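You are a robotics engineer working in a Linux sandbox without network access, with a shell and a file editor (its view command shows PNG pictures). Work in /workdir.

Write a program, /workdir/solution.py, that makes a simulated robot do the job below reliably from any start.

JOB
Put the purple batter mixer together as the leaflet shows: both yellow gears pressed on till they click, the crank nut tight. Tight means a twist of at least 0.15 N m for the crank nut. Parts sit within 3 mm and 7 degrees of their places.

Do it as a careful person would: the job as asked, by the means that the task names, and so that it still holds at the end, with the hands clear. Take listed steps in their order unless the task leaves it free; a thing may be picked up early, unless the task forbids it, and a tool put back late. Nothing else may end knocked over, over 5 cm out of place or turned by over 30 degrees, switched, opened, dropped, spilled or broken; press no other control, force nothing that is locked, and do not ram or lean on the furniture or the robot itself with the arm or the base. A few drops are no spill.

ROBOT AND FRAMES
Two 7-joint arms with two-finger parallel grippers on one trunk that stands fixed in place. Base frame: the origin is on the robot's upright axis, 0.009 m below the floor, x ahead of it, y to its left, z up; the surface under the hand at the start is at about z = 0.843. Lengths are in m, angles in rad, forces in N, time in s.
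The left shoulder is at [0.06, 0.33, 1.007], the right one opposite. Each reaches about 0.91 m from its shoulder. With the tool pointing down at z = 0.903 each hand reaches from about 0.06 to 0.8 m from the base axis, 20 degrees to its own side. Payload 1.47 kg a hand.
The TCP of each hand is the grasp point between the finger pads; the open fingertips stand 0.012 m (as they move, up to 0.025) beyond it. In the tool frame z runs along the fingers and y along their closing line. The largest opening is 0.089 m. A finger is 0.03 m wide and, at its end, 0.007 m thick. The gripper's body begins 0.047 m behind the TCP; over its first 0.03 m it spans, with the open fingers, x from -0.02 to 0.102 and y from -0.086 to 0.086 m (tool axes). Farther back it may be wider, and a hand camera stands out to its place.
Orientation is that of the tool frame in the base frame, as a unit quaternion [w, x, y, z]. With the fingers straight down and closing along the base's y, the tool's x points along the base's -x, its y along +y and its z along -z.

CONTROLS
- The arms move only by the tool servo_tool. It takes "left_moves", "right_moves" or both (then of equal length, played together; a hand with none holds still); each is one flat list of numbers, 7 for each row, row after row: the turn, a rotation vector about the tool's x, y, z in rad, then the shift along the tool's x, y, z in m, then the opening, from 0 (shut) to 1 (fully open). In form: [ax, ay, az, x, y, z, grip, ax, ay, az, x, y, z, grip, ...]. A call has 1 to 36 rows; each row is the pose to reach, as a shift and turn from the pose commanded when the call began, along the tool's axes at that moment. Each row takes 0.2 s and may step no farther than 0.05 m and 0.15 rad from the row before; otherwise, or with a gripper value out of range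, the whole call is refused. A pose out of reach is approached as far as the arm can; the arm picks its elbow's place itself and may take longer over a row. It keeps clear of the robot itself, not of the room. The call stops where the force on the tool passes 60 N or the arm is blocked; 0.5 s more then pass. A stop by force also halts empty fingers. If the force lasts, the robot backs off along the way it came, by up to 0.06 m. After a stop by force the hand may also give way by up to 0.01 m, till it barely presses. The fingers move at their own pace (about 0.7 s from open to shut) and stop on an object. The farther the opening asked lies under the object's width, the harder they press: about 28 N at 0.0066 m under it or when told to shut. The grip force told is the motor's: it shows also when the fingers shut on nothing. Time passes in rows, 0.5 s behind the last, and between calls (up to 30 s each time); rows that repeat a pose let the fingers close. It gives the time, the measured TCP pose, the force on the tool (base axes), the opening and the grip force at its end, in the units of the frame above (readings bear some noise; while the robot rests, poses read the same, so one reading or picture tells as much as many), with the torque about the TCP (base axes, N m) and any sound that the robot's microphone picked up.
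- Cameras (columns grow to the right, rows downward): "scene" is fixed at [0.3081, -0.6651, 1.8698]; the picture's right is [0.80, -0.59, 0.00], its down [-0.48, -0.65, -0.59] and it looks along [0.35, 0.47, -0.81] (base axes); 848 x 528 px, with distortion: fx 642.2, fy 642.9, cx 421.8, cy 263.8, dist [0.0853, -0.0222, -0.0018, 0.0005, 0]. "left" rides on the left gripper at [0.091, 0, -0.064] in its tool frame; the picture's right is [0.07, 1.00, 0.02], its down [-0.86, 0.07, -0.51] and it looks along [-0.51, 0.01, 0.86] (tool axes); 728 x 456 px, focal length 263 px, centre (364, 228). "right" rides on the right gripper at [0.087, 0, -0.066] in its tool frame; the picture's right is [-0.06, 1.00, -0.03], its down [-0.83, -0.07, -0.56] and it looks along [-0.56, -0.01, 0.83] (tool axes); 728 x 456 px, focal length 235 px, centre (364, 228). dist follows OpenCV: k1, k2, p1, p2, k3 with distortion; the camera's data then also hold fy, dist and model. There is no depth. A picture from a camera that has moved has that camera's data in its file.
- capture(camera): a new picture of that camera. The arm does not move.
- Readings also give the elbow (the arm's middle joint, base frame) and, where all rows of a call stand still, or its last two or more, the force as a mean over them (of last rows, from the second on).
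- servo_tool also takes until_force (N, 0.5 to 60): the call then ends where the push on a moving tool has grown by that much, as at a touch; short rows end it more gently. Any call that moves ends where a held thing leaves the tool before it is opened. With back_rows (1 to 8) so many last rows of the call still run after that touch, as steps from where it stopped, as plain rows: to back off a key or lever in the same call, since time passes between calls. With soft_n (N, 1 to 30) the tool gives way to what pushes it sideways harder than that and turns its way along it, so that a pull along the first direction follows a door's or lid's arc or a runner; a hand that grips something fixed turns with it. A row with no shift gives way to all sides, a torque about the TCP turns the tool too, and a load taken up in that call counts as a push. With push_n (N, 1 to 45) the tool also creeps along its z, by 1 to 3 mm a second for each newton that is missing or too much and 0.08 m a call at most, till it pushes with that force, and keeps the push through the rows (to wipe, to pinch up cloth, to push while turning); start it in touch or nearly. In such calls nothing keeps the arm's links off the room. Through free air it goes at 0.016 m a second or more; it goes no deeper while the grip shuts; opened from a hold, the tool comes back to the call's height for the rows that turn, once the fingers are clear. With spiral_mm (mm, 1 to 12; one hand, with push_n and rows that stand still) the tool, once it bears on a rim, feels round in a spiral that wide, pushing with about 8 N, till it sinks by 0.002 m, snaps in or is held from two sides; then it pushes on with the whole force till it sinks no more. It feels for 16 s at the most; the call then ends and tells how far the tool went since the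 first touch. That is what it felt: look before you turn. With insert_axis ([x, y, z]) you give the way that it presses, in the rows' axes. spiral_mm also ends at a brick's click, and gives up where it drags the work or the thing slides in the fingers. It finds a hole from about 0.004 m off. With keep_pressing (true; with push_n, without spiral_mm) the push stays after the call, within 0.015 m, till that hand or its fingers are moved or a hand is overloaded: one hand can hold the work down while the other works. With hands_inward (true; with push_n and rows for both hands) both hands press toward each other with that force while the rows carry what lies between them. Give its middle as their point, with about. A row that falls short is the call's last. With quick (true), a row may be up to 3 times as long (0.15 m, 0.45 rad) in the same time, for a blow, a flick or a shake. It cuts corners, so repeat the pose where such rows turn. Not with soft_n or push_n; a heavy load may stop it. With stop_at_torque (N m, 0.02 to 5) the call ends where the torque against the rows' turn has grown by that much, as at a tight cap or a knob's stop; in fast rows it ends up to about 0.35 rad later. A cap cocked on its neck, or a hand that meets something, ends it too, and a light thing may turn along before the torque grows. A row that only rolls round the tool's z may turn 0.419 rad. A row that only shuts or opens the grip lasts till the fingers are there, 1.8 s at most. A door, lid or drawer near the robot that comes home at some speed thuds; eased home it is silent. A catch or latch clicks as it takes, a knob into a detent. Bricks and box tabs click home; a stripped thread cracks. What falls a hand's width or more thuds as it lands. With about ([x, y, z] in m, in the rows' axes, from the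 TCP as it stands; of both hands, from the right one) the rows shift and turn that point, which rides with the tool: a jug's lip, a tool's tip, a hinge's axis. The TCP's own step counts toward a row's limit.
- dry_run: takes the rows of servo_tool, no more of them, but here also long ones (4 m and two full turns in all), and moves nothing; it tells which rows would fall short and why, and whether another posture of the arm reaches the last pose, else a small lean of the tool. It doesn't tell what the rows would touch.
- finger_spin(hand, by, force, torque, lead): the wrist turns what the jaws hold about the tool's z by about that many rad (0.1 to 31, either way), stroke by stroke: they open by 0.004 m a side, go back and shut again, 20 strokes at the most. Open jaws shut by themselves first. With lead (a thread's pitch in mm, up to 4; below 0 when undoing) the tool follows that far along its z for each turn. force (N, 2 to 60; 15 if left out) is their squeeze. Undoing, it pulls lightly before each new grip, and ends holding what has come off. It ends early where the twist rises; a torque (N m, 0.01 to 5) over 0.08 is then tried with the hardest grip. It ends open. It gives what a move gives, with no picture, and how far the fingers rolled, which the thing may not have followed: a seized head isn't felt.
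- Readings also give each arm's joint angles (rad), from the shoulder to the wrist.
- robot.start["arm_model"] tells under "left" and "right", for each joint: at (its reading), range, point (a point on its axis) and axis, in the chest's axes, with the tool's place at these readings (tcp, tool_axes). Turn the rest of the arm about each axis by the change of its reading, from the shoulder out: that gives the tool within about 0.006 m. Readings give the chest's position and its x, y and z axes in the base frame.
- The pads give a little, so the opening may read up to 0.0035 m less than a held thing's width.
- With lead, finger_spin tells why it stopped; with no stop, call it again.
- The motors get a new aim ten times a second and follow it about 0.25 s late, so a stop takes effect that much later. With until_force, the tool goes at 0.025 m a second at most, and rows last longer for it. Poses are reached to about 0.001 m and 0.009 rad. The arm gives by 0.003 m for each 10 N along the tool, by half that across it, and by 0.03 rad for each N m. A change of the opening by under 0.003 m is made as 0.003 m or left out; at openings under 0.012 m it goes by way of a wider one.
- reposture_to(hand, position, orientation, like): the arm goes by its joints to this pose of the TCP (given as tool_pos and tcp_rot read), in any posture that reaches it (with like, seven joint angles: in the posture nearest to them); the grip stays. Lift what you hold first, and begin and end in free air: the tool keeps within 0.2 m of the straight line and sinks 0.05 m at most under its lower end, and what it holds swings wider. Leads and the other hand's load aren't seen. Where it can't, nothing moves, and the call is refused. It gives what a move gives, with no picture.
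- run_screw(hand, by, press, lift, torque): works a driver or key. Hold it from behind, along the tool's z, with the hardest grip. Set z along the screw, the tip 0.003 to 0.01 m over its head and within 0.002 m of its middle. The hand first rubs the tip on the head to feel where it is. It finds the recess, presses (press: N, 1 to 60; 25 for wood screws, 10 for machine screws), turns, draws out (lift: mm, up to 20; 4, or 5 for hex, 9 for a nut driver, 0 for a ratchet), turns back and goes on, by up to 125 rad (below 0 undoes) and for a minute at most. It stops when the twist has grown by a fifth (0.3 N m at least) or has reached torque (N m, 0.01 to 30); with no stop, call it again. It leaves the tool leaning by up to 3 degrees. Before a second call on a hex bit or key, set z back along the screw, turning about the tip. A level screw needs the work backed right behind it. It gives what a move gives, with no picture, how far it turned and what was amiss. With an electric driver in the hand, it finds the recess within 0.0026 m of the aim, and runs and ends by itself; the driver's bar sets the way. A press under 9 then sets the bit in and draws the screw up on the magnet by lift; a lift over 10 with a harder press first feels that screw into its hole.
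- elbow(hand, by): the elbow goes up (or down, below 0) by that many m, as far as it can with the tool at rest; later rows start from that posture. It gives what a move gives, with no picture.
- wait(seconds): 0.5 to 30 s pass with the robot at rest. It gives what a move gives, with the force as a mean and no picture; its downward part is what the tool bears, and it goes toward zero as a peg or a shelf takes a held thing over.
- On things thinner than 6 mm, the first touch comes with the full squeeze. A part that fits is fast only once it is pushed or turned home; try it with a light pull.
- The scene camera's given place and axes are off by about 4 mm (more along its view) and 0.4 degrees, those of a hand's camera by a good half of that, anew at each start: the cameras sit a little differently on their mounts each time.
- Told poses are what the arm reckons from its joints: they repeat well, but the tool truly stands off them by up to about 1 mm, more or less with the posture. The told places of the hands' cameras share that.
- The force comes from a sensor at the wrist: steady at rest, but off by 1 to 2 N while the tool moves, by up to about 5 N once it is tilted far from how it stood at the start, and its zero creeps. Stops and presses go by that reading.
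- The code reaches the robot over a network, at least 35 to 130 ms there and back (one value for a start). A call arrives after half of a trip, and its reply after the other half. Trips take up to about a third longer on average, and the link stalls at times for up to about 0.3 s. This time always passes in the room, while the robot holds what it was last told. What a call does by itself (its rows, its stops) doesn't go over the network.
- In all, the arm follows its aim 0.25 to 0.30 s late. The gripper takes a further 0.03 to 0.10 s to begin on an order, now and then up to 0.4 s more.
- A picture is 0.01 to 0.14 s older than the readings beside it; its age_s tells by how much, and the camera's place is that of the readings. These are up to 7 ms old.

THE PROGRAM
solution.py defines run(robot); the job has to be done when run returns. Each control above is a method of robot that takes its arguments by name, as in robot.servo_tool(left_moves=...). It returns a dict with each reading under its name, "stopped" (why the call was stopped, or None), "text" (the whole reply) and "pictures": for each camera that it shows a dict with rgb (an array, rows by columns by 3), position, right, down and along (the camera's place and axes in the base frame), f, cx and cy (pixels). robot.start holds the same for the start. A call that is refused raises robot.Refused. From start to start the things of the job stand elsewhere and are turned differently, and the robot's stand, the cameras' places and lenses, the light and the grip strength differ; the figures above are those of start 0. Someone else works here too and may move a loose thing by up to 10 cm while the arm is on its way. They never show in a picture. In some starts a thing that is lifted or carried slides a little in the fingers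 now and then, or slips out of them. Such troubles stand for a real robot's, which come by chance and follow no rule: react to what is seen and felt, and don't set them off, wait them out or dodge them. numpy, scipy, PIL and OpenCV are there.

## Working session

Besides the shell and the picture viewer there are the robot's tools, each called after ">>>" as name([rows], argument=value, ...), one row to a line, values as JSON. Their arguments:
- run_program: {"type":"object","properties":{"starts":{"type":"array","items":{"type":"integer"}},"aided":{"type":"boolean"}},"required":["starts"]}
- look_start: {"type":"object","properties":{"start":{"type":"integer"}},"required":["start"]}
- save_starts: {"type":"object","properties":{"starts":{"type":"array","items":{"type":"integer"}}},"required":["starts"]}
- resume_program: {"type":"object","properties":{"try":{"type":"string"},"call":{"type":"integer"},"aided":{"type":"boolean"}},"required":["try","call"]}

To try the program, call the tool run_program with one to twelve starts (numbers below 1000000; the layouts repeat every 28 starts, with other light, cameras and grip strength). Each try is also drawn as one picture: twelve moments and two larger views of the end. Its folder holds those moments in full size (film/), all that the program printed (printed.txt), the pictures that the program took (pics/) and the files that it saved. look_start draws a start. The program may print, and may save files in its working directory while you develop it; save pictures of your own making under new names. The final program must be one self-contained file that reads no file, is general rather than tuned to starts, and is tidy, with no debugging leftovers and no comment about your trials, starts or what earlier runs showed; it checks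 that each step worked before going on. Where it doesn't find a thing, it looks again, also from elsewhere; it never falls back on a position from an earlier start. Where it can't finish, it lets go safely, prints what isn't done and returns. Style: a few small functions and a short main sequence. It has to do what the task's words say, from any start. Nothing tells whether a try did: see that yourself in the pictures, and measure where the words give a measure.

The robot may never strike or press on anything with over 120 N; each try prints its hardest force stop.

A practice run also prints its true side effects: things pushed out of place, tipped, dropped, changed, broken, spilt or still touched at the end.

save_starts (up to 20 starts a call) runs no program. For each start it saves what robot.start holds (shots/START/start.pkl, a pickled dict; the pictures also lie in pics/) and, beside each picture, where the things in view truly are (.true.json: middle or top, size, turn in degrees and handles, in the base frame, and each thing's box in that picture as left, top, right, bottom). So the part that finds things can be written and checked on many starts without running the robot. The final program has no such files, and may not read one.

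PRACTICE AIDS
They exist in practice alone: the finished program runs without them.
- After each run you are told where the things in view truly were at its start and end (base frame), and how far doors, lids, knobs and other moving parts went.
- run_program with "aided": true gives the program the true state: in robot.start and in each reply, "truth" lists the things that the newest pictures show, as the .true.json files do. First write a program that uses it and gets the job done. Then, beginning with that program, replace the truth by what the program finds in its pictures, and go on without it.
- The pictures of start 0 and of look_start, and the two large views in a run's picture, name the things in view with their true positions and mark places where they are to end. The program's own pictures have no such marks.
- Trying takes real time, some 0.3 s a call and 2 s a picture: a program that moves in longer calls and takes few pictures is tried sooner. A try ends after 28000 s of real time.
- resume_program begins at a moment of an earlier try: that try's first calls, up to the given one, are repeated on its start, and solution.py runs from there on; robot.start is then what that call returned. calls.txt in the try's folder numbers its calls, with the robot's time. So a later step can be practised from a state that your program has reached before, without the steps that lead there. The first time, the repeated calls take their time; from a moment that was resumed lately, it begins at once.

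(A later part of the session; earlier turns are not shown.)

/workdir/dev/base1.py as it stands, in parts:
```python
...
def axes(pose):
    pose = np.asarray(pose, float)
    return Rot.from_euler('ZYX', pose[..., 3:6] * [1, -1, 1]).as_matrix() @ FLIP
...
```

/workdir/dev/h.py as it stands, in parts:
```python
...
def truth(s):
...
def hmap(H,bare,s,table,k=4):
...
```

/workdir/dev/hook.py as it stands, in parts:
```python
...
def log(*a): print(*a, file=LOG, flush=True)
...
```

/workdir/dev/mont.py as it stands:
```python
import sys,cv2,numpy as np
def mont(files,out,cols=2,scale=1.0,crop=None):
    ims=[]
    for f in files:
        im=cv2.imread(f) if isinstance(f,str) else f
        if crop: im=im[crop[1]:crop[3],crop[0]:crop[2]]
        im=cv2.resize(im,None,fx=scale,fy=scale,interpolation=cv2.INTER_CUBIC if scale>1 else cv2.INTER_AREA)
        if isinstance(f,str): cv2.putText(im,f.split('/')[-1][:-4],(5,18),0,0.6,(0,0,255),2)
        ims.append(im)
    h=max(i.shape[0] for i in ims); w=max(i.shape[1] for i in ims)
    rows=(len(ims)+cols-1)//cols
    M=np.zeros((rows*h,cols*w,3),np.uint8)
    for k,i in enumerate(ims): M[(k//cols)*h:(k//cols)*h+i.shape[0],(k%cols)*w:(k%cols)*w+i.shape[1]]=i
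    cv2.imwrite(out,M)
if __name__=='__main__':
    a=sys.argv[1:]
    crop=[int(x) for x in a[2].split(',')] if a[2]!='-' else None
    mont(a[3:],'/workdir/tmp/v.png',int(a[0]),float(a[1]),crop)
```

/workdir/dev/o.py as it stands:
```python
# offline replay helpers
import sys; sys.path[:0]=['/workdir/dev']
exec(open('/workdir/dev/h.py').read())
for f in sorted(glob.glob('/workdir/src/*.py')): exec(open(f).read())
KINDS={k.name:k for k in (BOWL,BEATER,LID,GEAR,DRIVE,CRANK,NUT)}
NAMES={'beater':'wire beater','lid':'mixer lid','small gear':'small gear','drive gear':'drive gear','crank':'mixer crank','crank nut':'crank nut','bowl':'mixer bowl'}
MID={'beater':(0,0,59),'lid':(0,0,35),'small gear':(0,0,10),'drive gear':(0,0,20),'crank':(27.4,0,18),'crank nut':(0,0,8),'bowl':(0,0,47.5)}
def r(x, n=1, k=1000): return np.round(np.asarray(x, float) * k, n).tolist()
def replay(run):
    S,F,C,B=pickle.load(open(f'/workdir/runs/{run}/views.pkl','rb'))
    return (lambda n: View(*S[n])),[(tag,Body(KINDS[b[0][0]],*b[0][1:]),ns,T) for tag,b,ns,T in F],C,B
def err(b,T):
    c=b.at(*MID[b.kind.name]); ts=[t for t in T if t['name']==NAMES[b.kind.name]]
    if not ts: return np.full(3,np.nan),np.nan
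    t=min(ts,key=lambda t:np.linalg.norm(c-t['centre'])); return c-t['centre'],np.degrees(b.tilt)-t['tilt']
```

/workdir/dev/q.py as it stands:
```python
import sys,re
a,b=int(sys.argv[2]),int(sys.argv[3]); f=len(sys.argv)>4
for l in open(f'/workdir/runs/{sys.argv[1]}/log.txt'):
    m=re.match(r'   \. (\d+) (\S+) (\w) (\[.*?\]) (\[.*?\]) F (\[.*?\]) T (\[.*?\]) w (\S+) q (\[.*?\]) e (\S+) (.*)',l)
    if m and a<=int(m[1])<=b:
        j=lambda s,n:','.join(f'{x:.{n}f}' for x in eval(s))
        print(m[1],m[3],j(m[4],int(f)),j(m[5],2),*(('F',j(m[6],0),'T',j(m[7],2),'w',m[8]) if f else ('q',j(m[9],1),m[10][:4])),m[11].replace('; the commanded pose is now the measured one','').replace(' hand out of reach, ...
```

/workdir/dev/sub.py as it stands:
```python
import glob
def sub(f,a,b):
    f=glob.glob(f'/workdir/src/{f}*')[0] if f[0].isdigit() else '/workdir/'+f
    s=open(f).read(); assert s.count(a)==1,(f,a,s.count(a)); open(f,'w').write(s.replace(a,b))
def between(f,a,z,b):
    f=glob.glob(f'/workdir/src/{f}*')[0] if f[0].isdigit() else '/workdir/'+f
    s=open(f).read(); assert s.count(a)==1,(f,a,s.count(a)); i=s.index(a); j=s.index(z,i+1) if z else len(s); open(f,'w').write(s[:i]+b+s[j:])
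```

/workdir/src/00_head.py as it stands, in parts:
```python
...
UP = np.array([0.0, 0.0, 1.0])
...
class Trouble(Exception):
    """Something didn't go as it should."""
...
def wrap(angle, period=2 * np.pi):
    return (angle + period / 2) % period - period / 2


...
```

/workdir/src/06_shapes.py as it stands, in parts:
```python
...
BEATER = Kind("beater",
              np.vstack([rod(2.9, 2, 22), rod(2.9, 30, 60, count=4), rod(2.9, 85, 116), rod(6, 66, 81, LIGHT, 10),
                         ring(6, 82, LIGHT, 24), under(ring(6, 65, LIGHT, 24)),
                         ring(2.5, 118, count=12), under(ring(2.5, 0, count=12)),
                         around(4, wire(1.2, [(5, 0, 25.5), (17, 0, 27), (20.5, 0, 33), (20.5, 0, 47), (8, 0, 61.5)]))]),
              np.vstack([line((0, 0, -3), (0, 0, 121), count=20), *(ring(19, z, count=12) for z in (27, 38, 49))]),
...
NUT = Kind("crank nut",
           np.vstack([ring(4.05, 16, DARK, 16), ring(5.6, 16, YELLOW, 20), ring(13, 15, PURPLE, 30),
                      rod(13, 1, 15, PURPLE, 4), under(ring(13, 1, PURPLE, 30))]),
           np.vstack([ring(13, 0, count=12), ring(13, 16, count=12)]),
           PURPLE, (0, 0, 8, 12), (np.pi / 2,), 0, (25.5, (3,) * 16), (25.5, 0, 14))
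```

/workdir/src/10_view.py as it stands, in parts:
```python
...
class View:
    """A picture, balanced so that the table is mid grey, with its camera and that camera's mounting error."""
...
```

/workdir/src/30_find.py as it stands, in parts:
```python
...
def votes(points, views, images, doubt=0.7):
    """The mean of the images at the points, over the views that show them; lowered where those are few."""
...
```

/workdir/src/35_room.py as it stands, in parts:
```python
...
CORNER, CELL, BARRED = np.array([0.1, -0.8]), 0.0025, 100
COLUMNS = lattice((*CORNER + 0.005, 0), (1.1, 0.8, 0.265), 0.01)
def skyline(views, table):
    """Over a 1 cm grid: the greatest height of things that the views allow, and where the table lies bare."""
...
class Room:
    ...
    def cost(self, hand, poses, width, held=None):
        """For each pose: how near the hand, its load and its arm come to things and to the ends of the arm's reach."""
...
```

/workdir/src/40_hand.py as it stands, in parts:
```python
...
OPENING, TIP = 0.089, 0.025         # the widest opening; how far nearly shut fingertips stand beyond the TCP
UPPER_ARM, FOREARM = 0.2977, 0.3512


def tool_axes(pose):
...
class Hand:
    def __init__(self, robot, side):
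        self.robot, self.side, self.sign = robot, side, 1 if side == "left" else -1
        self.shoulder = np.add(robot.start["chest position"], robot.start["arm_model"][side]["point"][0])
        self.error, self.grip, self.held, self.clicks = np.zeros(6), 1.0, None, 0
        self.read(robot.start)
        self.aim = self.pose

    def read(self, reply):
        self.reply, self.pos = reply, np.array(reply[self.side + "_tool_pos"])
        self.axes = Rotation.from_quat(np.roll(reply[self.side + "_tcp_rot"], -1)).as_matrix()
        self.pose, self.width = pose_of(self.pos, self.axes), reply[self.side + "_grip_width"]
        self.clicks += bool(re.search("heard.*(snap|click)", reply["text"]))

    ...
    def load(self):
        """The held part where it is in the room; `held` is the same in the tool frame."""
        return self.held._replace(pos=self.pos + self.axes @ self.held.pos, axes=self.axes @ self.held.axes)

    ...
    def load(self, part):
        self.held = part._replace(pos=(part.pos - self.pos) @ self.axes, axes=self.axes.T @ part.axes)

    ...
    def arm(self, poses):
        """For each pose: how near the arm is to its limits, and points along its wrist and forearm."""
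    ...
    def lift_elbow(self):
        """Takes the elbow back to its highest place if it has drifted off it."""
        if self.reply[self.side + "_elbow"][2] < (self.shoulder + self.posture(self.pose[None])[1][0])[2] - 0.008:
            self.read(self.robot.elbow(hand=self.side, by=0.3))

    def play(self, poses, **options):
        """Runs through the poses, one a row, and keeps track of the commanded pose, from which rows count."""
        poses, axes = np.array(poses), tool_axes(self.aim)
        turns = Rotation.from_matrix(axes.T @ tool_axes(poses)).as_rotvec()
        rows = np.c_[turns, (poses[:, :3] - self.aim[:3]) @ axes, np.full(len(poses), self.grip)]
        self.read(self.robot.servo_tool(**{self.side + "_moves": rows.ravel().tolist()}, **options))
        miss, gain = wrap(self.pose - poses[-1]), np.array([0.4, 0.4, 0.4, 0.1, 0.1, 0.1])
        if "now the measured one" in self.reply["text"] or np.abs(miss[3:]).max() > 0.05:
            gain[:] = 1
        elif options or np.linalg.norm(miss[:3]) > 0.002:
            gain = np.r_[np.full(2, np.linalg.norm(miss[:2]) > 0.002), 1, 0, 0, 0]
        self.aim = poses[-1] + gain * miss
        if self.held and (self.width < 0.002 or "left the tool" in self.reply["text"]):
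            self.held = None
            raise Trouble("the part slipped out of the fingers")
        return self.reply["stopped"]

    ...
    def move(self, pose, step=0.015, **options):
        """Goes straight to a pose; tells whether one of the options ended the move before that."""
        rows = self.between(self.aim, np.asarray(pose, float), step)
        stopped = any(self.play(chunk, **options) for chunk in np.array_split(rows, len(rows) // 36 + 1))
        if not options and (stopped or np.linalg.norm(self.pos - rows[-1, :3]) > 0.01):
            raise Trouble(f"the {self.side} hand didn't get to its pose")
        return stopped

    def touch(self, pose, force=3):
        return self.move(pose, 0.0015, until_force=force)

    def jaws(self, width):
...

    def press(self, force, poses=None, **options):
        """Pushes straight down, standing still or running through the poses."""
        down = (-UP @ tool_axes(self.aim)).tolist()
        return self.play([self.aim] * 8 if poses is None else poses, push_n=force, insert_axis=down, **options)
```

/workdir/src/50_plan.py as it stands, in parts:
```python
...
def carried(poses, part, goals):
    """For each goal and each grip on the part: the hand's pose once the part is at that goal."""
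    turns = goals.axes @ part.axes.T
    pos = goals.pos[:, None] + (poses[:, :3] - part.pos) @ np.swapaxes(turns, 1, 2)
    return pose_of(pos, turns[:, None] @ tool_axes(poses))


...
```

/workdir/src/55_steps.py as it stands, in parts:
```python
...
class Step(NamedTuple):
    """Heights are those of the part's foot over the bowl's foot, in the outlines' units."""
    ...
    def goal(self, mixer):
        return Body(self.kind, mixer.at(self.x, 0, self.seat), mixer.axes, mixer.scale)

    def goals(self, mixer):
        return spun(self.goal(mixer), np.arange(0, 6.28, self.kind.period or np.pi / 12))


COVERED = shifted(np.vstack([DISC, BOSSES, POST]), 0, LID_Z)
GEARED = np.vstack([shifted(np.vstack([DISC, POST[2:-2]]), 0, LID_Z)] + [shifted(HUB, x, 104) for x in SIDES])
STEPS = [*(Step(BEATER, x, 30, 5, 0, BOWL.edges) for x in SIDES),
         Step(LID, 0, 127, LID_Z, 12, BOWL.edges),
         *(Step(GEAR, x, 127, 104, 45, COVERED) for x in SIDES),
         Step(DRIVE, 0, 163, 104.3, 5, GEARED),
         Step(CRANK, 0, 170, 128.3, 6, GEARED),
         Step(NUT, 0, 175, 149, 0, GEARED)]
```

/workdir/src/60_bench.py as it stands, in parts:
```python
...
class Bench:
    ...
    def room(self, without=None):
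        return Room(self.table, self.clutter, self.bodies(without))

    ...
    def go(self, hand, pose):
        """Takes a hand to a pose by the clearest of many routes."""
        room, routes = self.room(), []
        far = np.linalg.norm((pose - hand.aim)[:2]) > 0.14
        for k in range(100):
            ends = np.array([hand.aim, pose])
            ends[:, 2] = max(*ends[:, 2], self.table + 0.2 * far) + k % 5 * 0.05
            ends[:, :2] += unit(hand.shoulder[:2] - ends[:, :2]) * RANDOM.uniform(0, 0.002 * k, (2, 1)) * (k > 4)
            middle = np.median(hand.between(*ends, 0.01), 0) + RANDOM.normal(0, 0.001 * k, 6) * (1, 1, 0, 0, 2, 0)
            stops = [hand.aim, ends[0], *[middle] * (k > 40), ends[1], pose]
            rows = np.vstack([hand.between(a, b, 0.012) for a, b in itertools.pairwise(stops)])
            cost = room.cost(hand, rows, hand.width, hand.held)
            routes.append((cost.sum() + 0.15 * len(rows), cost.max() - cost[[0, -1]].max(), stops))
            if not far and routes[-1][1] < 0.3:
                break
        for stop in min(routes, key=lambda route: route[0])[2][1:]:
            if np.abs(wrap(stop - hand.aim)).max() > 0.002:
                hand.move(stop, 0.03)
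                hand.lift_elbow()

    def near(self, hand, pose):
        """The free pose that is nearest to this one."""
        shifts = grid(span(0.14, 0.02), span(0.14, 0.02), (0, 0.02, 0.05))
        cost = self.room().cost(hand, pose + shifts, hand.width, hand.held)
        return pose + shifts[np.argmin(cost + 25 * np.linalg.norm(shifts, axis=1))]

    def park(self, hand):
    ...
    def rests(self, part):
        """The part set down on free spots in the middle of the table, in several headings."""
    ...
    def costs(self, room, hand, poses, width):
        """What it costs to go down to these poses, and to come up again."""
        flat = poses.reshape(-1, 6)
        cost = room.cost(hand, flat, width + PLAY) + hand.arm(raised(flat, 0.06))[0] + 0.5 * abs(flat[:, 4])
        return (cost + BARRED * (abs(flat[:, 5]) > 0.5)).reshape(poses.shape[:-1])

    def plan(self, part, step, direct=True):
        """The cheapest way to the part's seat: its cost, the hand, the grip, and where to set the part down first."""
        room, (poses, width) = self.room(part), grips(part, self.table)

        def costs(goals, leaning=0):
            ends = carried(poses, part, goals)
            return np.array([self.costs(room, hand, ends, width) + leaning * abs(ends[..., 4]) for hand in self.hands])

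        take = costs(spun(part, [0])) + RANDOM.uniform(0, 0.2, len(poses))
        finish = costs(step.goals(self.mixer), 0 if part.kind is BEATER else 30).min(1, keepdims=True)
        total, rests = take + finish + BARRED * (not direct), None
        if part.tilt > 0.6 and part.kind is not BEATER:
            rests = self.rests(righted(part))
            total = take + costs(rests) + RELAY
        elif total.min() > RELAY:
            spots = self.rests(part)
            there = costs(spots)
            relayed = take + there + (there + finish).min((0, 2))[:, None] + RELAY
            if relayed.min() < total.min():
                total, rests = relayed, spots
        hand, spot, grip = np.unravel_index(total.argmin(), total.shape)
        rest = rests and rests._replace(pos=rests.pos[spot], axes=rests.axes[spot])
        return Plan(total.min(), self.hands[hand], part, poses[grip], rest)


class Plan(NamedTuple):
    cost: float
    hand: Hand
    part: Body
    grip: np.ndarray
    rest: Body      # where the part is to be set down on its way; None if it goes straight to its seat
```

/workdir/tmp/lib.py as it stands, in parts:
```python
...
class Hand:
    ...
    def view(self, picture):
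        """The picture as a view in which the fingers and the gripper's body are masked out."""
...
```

View /workdir/runs/020_start10/film.png

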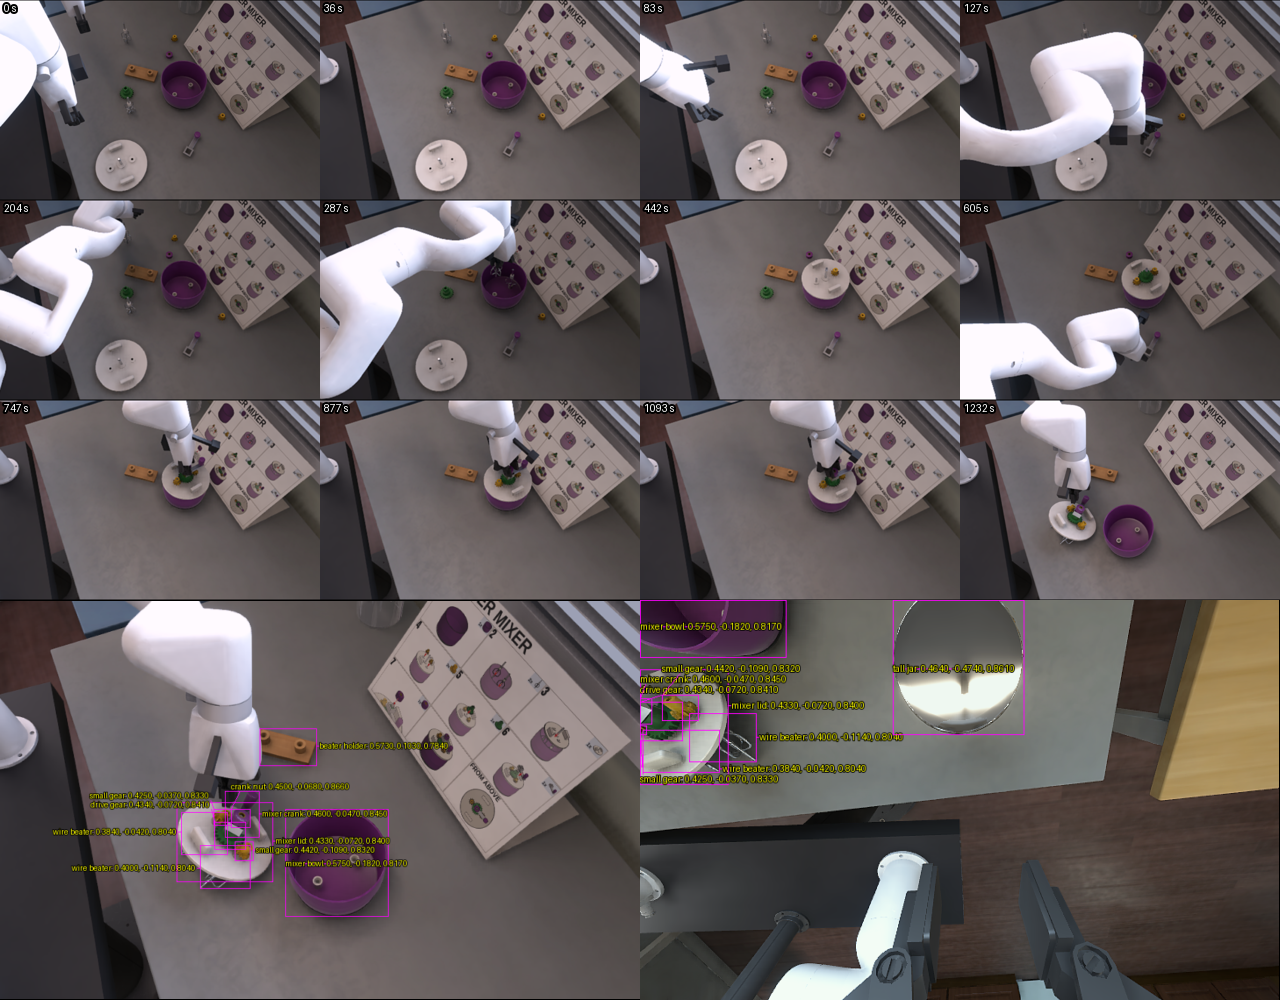

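```bash
cd /workdir && grep -rhl "leaflet" shots --include=*.true.json | head -3 | while read f; do python3 -c "
import json,sys
d=json.load(open('$f')); d=d if isinstance(d,list) else d.get('things',d)
print('$f',[t for t in d if 'leaflet' in t['name']])"; done; cat dev/h.py | head -70; ls runs
```

```text
shots/4/pics/000_scene.true.json [{'name': 'batter mixer leaflet', 'centre': [0.858, -0.037, 0.755], 'size': [0.387, 0.178, 0.219], 'yaw': -91.0, 'tilt': 0, 'foot_top_z': [0.645, 0.864], 'box': [373, 19, 602, 210]}]
shots/4/pics/000_right.true.json [{'name': 'batter mixer leaflet', 'centre': [0.858, -0.037, 0.755], 'size': [0.387, 0.178, 0.219], 'yaw': -91.0, 'tilt': 0, 'foot_top_z': [0.645, 0.864], 'box': [386, 273, 667, 449]}]
shots/4/pics/000_left.true.json [{'name': 'batter mixer leaflet', 'centre': [0.858, -0.037, 0.755], 'size': [0.387, 0.178, 0.219], 'yaw': -91.0, 'tilt': 0, 'foot_top_z': [0.645, 0.864], 'box': [129, 310, 401, 456]}]
import numpy as np, cv2, pickle, glob, json, sys, time
from scipy.spatial.transform import Rotation as Rot
from scipy import ndimage
sys.path.insert(0,'/workdir/dev')
from mont import mont
np.set_printoptions(precision=4, suppress=True, linewidth=170)
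CO=0.5
def unit(v): return v/np.linalg.norm(v,axis=-1,keepdims=True)
def truth(s):
    th={}
    for n in (s,):
        for f in glob.glob(f'/workdir/shots/{n}/pics/*.true.json'):
            for t in json.load(open(f))['things']:
                th[(t['name'],round(t['centre'][0],1),round(t['centre'][1],2))]=t
    T={}
    for t in th.values(): T.setdefault(t['name'],[]).append(t)
    return T
from typing import NamedTuple
Rotation=Rot
MOUNT_DOUBT=[.003]*3+[.004]*3
def unit(v): return v/(np.linalg.norm(v,axis=-1,keepdims=True)+1e-12)
def Rz(a): return Rot.from_euler('z',a).as_matrix()
def box(x,y,z): return np.array([(a,b,c) for a in x for b in y for c in z],float)
def mkview(p,err,table):
    if p['cam']=='scene': return View(p,err['scene'],table)
    w=p['width']/2
    hid=[box((-.017,.017),(s*(w-.002),s*(w+.012)),(-.03,.015+0.3*(.0444-w))) for s in (1,-1)]+[box((-.02,.022),(s*w,s*(w+.04)),(-.08,-.022)) for s in (1,-1)]+[box((-.02,.031),(-.06,.06),(-.08,-.044))]
    return View(p,err[p['cam']],table,[p['p']+h@p['R'].T for h in hid])
def show(bodies,views,size=400,cols=4,pad=10,out='/workdir/tmp/v.png',ret=False,dots=True):
    ims=[]
    for v in views:
        px=np.vstack([outline(b,v)[0] for b in bodies])
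        c=(px.min(0)+px.max(0))/2; h=min(400,np.ptp(px,axis=0).max()/2+pad); k=size/2/h
        M=np.array([[k,0,size/2-k*c[0]],[0,k,size/2-k*c[1]]])
        im=cv2.warpAffine(v.data['rgb'][:,:,::-1],M,(size,size),flags=cv2.INTER_CUBIC)
        im=np.clip(im*(215/max(60,np.percentile(im,99.5))),0,255).astype(np.uint8)
        if dots:
            for q in (px-c)*k+size/2: cv2.circle(im,(int(round(q[0])),int(round(q[1]))),1,(0,0,255),-1)
        ims.append(im)
    if ret: return ims
    mont(ims,out,cols)

def hmap(H,bare,s,table,k=4):
    im=cv2.applyColorMap((H*900).astype(np.uint8),cv2.COLORMAP_JET); im[H==0]=200; im[bare]=255
    im=cv2.resize(im,(160*k,100*k),interpolation=cv2.INTER_NEAREST)
    for nme,ts in truth(s).items():
        for t in ts:
            c=(int((t['centre'][1]+.8)*100*k),int((t['centre'][0]-.1)*100*k))
            if 'leaf' not in nme: cv2.circle(im,c,int(t['size'][0]*50*k),(0,0,0),1)
            cv2.putText(im,'%s %.0f'%(nme.split()[-1],100*(t['foot_top_z'][1]-table)),(c[0]+8,c[1]-8),0,.4,(0,0,0),1)
    return im
003_start0
004_start16
004_start2
004_start21
005_start0
005_start1
005_start10
005_start11
005_start2
005_start3
005_start4
005_start5
005_start6
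005_start7
005_start8
005_start9
006_start15
007_start15
008_start15
009_start15
010_start15
011_start15
012_start15
013_start15
014_start15
015_start3
016_start15
017_start15
017_start8
018_start8
019_start3
020_start10
020_start8
```

```bash
cd /workdir && cat > /tmp/e.py <<'E'
from sub import *
between('35','    return 0.01 * (gaps < 3)','\n\n\ndef footprint','''    heights = 0.01 * (gaps < 3).sum(2) * (share[..., 0] > 0.75) * ndimage.binary_erosion(top, iterations=2)
    return np.minimum(heights, leaflet_slope(views, table)), bare


def leaflet_slope(views, table):
    """A bound on the heights where the leaflet stands, which is wide and white and leans back."""
    paper = votes(COLUMNS[:, :, 0] + table * UP, views, [np.float32(view.lab[..., 0] > 60) for view in views])
    sheet = ndimage.binary_opening(ndimage.uniform_filter(paper, 5) > 0.4, np.ones((6, 22)))
    sheet = ndimage.binary_dilation(sheet, iterations=2)
    return np.where(sheet, 0.014 * np.cumsum(sheet, 0), 1)''')
E
PYTHONPATH=dev python3 /tmp/e.py
cat > dev/c2.py <<'E'
exec(open('/workdir/dev/o.py').read())
ims=[]
for run in sys.argv[1:]:
    S=pickle.load(open(f'/workdir/runs/{run}/views.pkl','rb'))[0]; s=int(run.split('start')[1])%28
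    V=[View(*S[n]) for n in range(5,17)]; table=S[-1][2]; del S
    C,B=skyline(V,table)
    ims.append(hmap(C,B,s,table,4))
mont(ims,'/workdir/tmp/v.png',2)
E
python3 dev/c2.py 020_start10 020_start8 019_start3 017_start15
```

```text
Traceback (most recent call last):
  File "/workdir/dev/c2.py", line 5, in <module>
    V=[View(*S[n]) for n in range(5,17)]; table=S[-1][2]; del S
             ~^^^
IndexError: list index out of range
```

View /workdir/tmp/v.png

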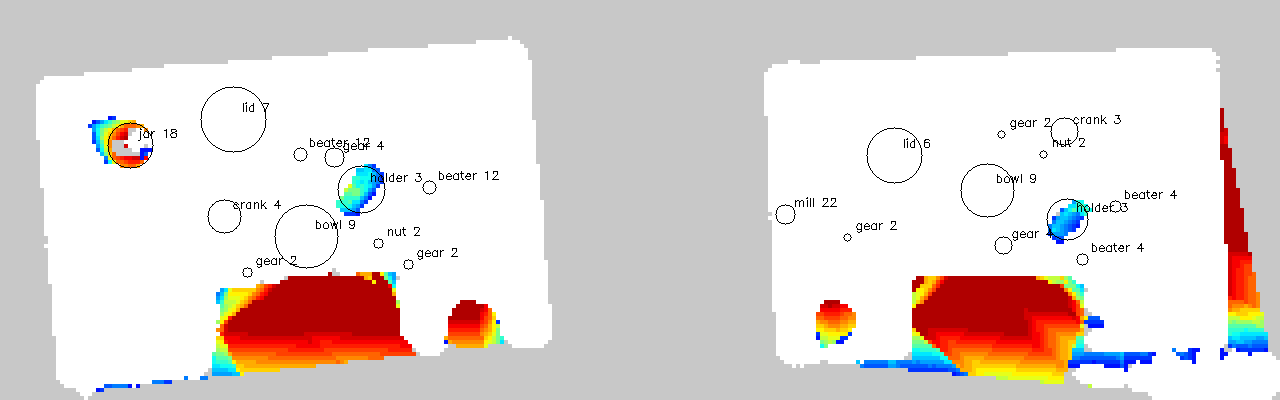

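```bash
cd /workdir && ls -la runs/01[6-9]*/views.pkl; python3 dev/c2.py 020_start10 020_start8 018_start8 016_start15
```

```text
-rw-r--r-- 1 agent agent  7979376 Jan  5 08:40 runs/016_start15/views.pkl
-rw-r--r-- 1 agent agent       21 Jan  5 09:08 runs/017_start15/views.pkl
-rw-r--r-- 1 agent agent       21 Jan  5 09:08 runs/017_start8/views.pkl
-rw-r--r-- 1 agent agent 38402693 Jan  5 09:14 runs/018_start8/views.pkl
-rw-r--r-- 1 agent agent       21 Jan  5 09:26 runs/019_start3/views.pklTraceback (most recent call last):
  File "/workdir/dev/c2.py", line 5, in <module>
    V=[View(*S[n]) for n in range(5,17)]; table=S[-1][2]; del S
             ~^^^
IndexError: tuple index out of range
```

View /workdir/tmp/v.png

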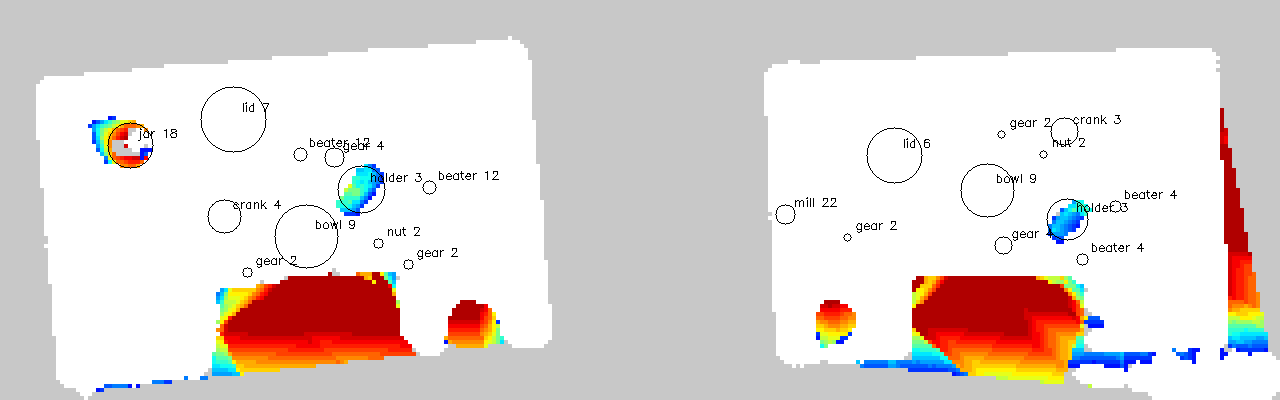

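```bash
cd /workdir && python3 dev/c2.py 020_start10 020_start8 && echo ok
```

```text
ok
```

View /workdir/tmp/v.png

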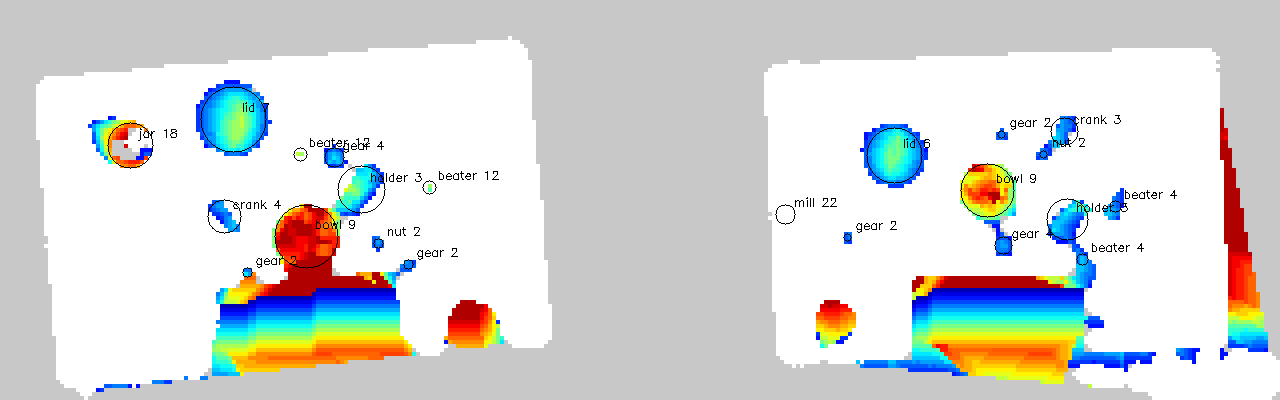

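```bash
cd /workdir && cat > /tmp/c3.py <<'E'
exec(open('/workdir/dev/o.py').read())
ims=[]
for run in sys.argv[1:]:
    S=pickle.load(open(f'/workdir/runs/{run}/views.pkl','rb'))[0]
    V=[View(*S[n]) for n in range(5,17)]; table=S[-1][2]; del S
    for f in (lambda v:v.lab[...,0]/100, lambda v:np.float32(v.lab[...,0]>60)):
        p=votes(COLUMNS[:,:,0]+table*UP,V,[np.ascontiguousarray(f(v)) for v in V])
        ims.append(cv2.resize(cv2.cvtColor((p*255).astype(np.uint8),cv2.COLOR_GRAY2BGR),(640,400),interpolation=0))
mont(ims,'/workdir/tmp/v.png',2)
E
python3 /tmp/c3.py 020_start10 020_start8 && echo ok
```

```text
ok
```

View /workdir/tmp/v.png

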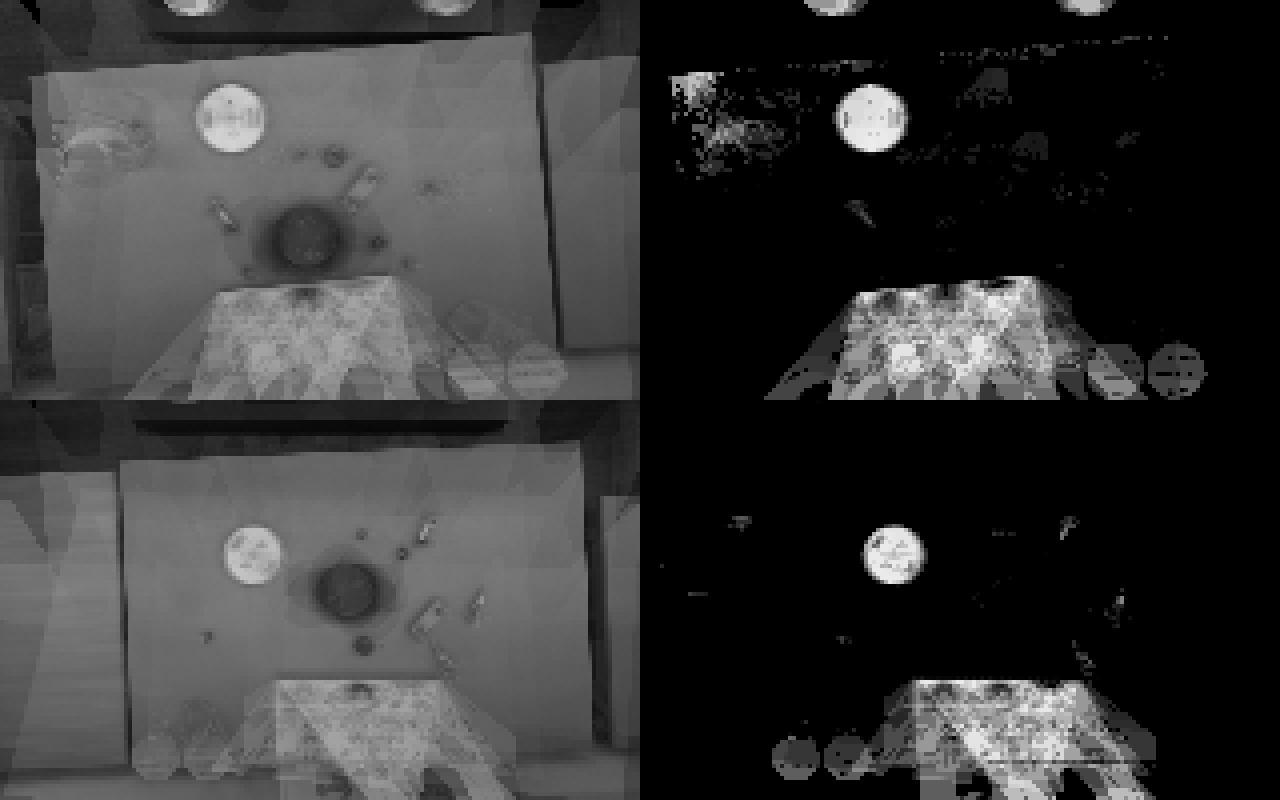

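```bash
cd /workdir && cat > /tmp/e.py <<'E'
from sub import *
between('35','    sheet = ndimage.binary_dilation(sheet, iterations=2)','\n\n\ndef footprint','''    sheet = ndimage.binary_dilation(sheet, np.ones((15, 3)))
    return np.where(sheet, 0.03 + 0.013 * np.cumsum(np.cumsum(sheet & (paper > 0.25), 0) > 0, 0), 1)''')

# ---- hand
sub('40','''        self.error, self.grip, self.held, self.clicks = np.zeros(6), 1.0, None, 0
''','''        self.error, self.grip, self.held, self.clicks = np.zeros(6), 1.0, None, 0
        self.sag, self.bracing = np.zeros(2), np.zeros(2)
''')
sub('40','UPPER_ARM, FOREARM = 0.2977, 0.3512\n','UPPER_ARM, FOREARM = 0.2977, 0.3512\nGIVE = 0.00015                      # of the arm across the tool, in m for each N\n')
between('40','        if "now the measured one" in','        self.aim = poses[-1]','''        if "now the measured one" in self.reply["text"] or np.abs(miss[3:]).max() > 0.06:
            gain[:], self.bracing = 1, np.zeros(2)
        elif options or np.linalg.norm(miss[:3]) > 0.002:
            gain = np.r_[np.full(2, np.linalg.norm(miss[:2]) > 0.002 and "push_n" not in options), 1, 0, 0, 0]
''')
between('40','    def press(self',None,'''    def press(self, force, poses=None, **options):
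        """Pushes straight down, standing still or running through the poses, braced against the arm's sideways sag."""
        poses, bracing = [self.aim] * 7 if poses is None else poses, force * self.sag
        self.aim, self.bracing = self.aim + np.r_[bracing - self.bracing, 0, 0, 0, 0], bracing
        stopped = self.play(poses, push_n=force, insert_axis=(-UP @ self.axes).tolist(), **options)
        if force >= 10 and not stopped:
            self.sag += 0.7 * (self.pos - self.aim[:3] - GIVE * (self.force - self.tare))[:2] / force
        return stopped
''')
sub('40','''        self.clicks += bool(''','''        self.force = np.array(reply[self.side + "_ft_force"])
        self.clicks += bool(''')
sub('40','''    def touch(self, pose, force=3):
''','''    def touch(self, pose, force=3):
        self.tare, self.sag = self.force, np.zeros(2)
''')
sub('40','self.sag, self.bracing = np.zeros(2), np.zeros(2)','self.tare, self.sag, self.bracing = np.zeros(3), np.zeros(2), np.zeros(2)')

# ---- steps
sub('55','''np.arange(0, 6.28, self.kind.period or np.pi / 12))
''','''np.arange(0, 6.28, self.kind.period or np.pi / 12))

    def gap(self, part, mixer):
        return part.pos[2] - self.goal(mixer).pos[2]

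    def entered(self, part, mixer):
        """Whether the part stands well on its shaft or in its socket."""
        aside = np.linalg.norm((part.pos - self.goal(mixer).pos)[:2])
        halfway = (self.entry - self.seat) * mixer.scale[1] / 2
        return part.kind is self.kind and aside < 0.006 and part.tilt < 0.3 and abs(self.gap(part, mixer)) < halfway
''')
sub('55','Step(BEATER, x, 30, 5, 0,','Step(BEATER, x, 30, 5, 3,')
sub('55','Step(NUT, 0, 175, 149, 0,','Step(NUT, 0, 175, 149, 20,')

# ---- bench
between('60','            cost = room.cost(hand, rows, hand.width, hand.held)','    def near(','''            cost = room.cost(hand, rows, hand.width, hand.held)
            routes.append((cost.sum() + 0.15 * len(rows), cost - hand.arm(rows)[0], stops))
            if not far and cost.max() < cost[[0, -1]].max() + 0.3:
                break
        _, crowding, stops = min(routes, key=lambda route: route[0])
        if crowding.max() > crowding[0] + BARRED:
            raise Trouble(f"the way of the {hand.side} hand is barred")
        for stop in stops[1:]:
            if np.abs(wrap(stop - hand.aim)).max() > 0.002:
                sinking = stop[2] < min(hand.aim[2] - 0.012, self.table + 0.29)
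                if hand.move(stop, 0.025, **{"until_force": 12} if sinking else {}):
                    raise Trouble(f"the {hand.side} hand met something on its way down")
                hand.lift_elbow()

''')
between('60','        finish = costs(step.goals','        total, rests = take','''        finish = costs(step.goals(self.mixer), 0 if part.kind is BEATER else 30)
        finish = np.percentile(finish, 30 if part.kind is NUT else 0, 1, keepdims=True)
''')
sub('60','''        rest = rests and rests._replace(pos=rests.pos[spot], axes=rests.axes[spot])
''','''        rest = rests and carried(poses, part, rests)[spot, grip]
''')
sub('60','''    rest: Body      # where the part is to be set down on its way; None if it goes straight to its seat''','''    rest: np.ndarray    # the pose in which the hand sets the part down on its way; None if it goes straight to its seat''')
E
PYTHONPATH=dev python3 /tmp/e.py; python3 - <<'E'
import re
for l in open('/workdir/runs/020_start10/log.txt'):
    if l.startswith('   . 269 ') or l.startswith('   . 270 ') or l.startswith('   . 267 '): print(l[l.index(' e '):])
E
grep -h "stop_at\|torque" runs/01[34]_start15/log.txt runs/01[34]_start15/printed.txt | cut -c1-400 | tail -5
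```

```text
 e 1.182 ['left hand out of reach, approached as far as the arm can: row 1']

 e 1.1749 ["stopped in row 16 (left hand): the force on the tool changed by as much as was asked; the commanded pose now lies on the row's line, as far along as t"]

 e 1.173 ['heard: snap', 'stops so far: 1', 'stopped in row 16 (left hand): the arm was blocked; the commanded pose is now the measured one']

   . 656.6 l [457.3, -175.3, 1036.6] [-0.299, 0.01, -0.0] F [0.7, 0.0, 0.3] T [0.0, 0.09, -0.02] w 43.2 0.1 q [0.9, 0.7, 0.1, 0.9, -0.1, 1.6, 0.6] ['fingers rolled: 13.16', 'strokes: 7', 'stopped: the twist at the wrist rose to the torque asked for']
   . 530.7 l [454.3, -176.9, 1011.7] [-2.589, 0.013, 0.032] F [0.5, -0.7, 0.7] T [-0.02, 0.13, 0.01] w 28.1 27.2 q [0.6, 0.7, 0.5, 1.1, -0.3, 1.5, -1.5] ['stopped in row 16 (left hand): the torque grew by the amount asked; the commanded pose is now the measured one']
   . 575.5 l [457.8, -180.4, 997.1] [0.688, -0.049, 0.018] F [0.6, 0.0, 1.1] T [0.01, 0.09, -0.01] w 38.0 28.0 q [0.9, 0.7, 0.0, 1.0, 0.0, 1.5, 1.6] ['stopped in row 9 (left hand): the torque grew by the amount asked; the commanded pose is now the measured one']
```

```bash
cd /workdir && python3 dev/q.py 020_start10 480 638 f | awk 'NR%7==1' | cut -c1-100; grep -h calibrated runs/020_start10/log.txt; python3 - <<'E'
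exec(open('/workdir/dev/h.py').read())
for s in (10,15,8,3):
    T=truth(s); print(s,{k:v[0]['size'] for k,v in T.items() if k in('mixer bowl','mixer lid','crank nut','drive gear')})
E
```

```text
480 l 699.3,-37.9,950.2 -1.28,0.28,0.01 F -3,1,25 T -0.07,-0.11,0.06 w 28.8 ['stops so far: 1']
487 l 699.8,-40.4,949.9 -1.28,0.28,0.01 F 0,-1,25 T -0.29,-0.06,0.06 w 28.8 ['stops so far: 1']
494 l 700.3,-42.8,950.4 -1.22,0.28,0.01 F -0,0,24 T -0.13,0.07,0.04 w 27.9 ['stops so far: 1']
501 l 701.4,-45.7,949.7 -1.18,0.28,0.01 F -0,-2,26 T -0.09,-0.08,0.05 w 28.8 ['stops so far: 1']
508 l 701.1,-46.9,949.7 -1.18,0.28,0.00 F -0,-3,25 T -0.11,0.27,0.05 w 27.9 ['stops so far: 1']
515 l 701.6,-48.2,950.1 -1.13,0.28,0.01 F -3,-2,24 T -0.14,-0.06,0.05 w 28.5 ['stops so far: 1']
522 l 701.7,-48.4,950.5 -1.13,0.28,0.01 F -3,1,25 T -0.09,0.06,0.07 w 28.8 ['stops so far: 1']
529 l 702.1,-48.7,950.1 -1.13,0.28,0.01 F -3,1,25 T -0.08,-0.09,0.07 w 28.8 ['stops so far: 1']
536 l 702.9,-49.8,949.2 -1.06,0.26,-0.00 F -2,1,2 T -0.17,-0.45,0.06 w 27.9 ['stops so far: 1']
543 l 702.0,-48.9,949.9 -1.06,0.25,-0.01 F -1,0,0 T -0.06,-0.21,0.05 w 40.0 ['stops so far: 1']
550 l 701.5,-49.9,950.3 -0.51,0.25,-0.01 F -2,0,0 T 0.01,-0.22,0.04 w 40.0 ['stops so far: 1']
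557 l 700.6,-51.7,949.9 0.04,0.25,-0.01 F -2,0,-0 T -0.03,-0.24,-0.01 w 40.0 ['stops so far: 1']
564 l 699.6,-53.1,949.1 0.01,0.25,-0.00 F -2,0,-0 T 0.05,-0.25,0.02 w 27.9 ['stops so far: 1']
571 l 703.6,-48.7,948.9 -1.04,0.28,0.01 F -6,4,25 T -0.25,0.03,0.06 w 27.9 ['stops so far: 1']
578 l 703.4,-48.7,948.1 -1.04,0.26,-0.00 F -1,0,2 T -0.21,-0.38,0.06 w 27.9 ['stops so far: 1']
585 l 702.6,-48.7,946.0 -1.07,0.25,-0.01 F -1,-0,0 T 0.03,-0.20,0.06 w 40.0 ['stops so far: 1']
592 l 703.5,-52.5,948.8 -0.57,0.25,-0.01 F -1,0,0 T 0.01,-0.19,0.03 w 40.0 ['stops so far: 1']
599 l 701.6,-57.4,946.6 -0.07,0.25,-0.00 F -1,-0,-0 T 0.03,-0.18,0.03 w 40.3 ['stops so far: 1']
606 l 702.6,-58.4,947.2 -0.12,0.25,-0.00 F -1,0,0 T 0.04,-0.18,0.02 w 28.5 ['stops so far: 1']
613 l 709.4,-53.5,946.4 -0.87,0.29,0.00 F -7,3,25 T -0.05,-0.04,0.03 w 28.5 ['stops so far: 1']
620 l 709.4,-53.1,946.0 -0.87,0.26,-0.00 F -2,1,2 T -0.21,-0.40,0.05 w 27.6 ['stops so far: 1']
627 l 707.5,-53.0,943.9 -0.87,0.25,-0.01 F -1,-0,-0 T 0.03,-0.16,0.04 w 39.7 ['stops so far: 1']
634 l 707.5,-56.4,944.8 -0.52,0.25,-0.00 F -1,0,0 T 0.01,-0.14,0.02 w 39.7 ['stops so far: 1']
calibrated bowl at [688.0, -34.0, 815.0] yaw 13 tilt 0 ERR [-2.8, 0.4, -2.2] true yaw 13.0 tilt 0 [1.068, 1.003] [[0.2, 0.7, 0.2, 2.9, 3.3, -2.1], [-0.2, 0.7, 2.1, -2.3, 3.1, -2.8]]
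calibrated bowl at [691.0, -34.0, 817.0] yaw 13 tilt 0 ERR [0.1, 0.3, 0.1] true yaw 13.0 tilt 0 [1.067, 1.0] [[0.3, -0.8, -0.3, 0.4, 1.3, 0.4], [-0.5, -2.2, 0.4, -3.1, 3.0, -2.6]]
10 {'mixer bowl': [0.16, 0.16, 0.095], 'mixer lid': [0.165, 0.166, 0.07], 'drive gear': [0.053, 0.053, 0.04], 'crank nut': [0.028, 0.028, 0.016]}
15 {'mixer bowl': [0.161, 0.161, 0.097], 'mixer lid': [0.166, 0.167, 0.072], 'drive gear': [0.053, 0.053, 0.041], 'crank nut': [0.028, 0.028, 0.016]}
8 {'mixer bowl': [0.138, 0.138, 0.087], 'mixer lid': [0.142, 0.143, 0.064], 'drive gear': [0.046, 0.046, 0.036], 'crank nut': [0.024, 0.024, 0.015]}
3 {'mixer bowl': [0.164, 0.164, 0.081], 'mixer lid': [0.169, 0.17, 0.06], 'drive gear': [0.054, 0.054, 0.034], 'crank nut': [0.028, 0.028, 0.014]}
```

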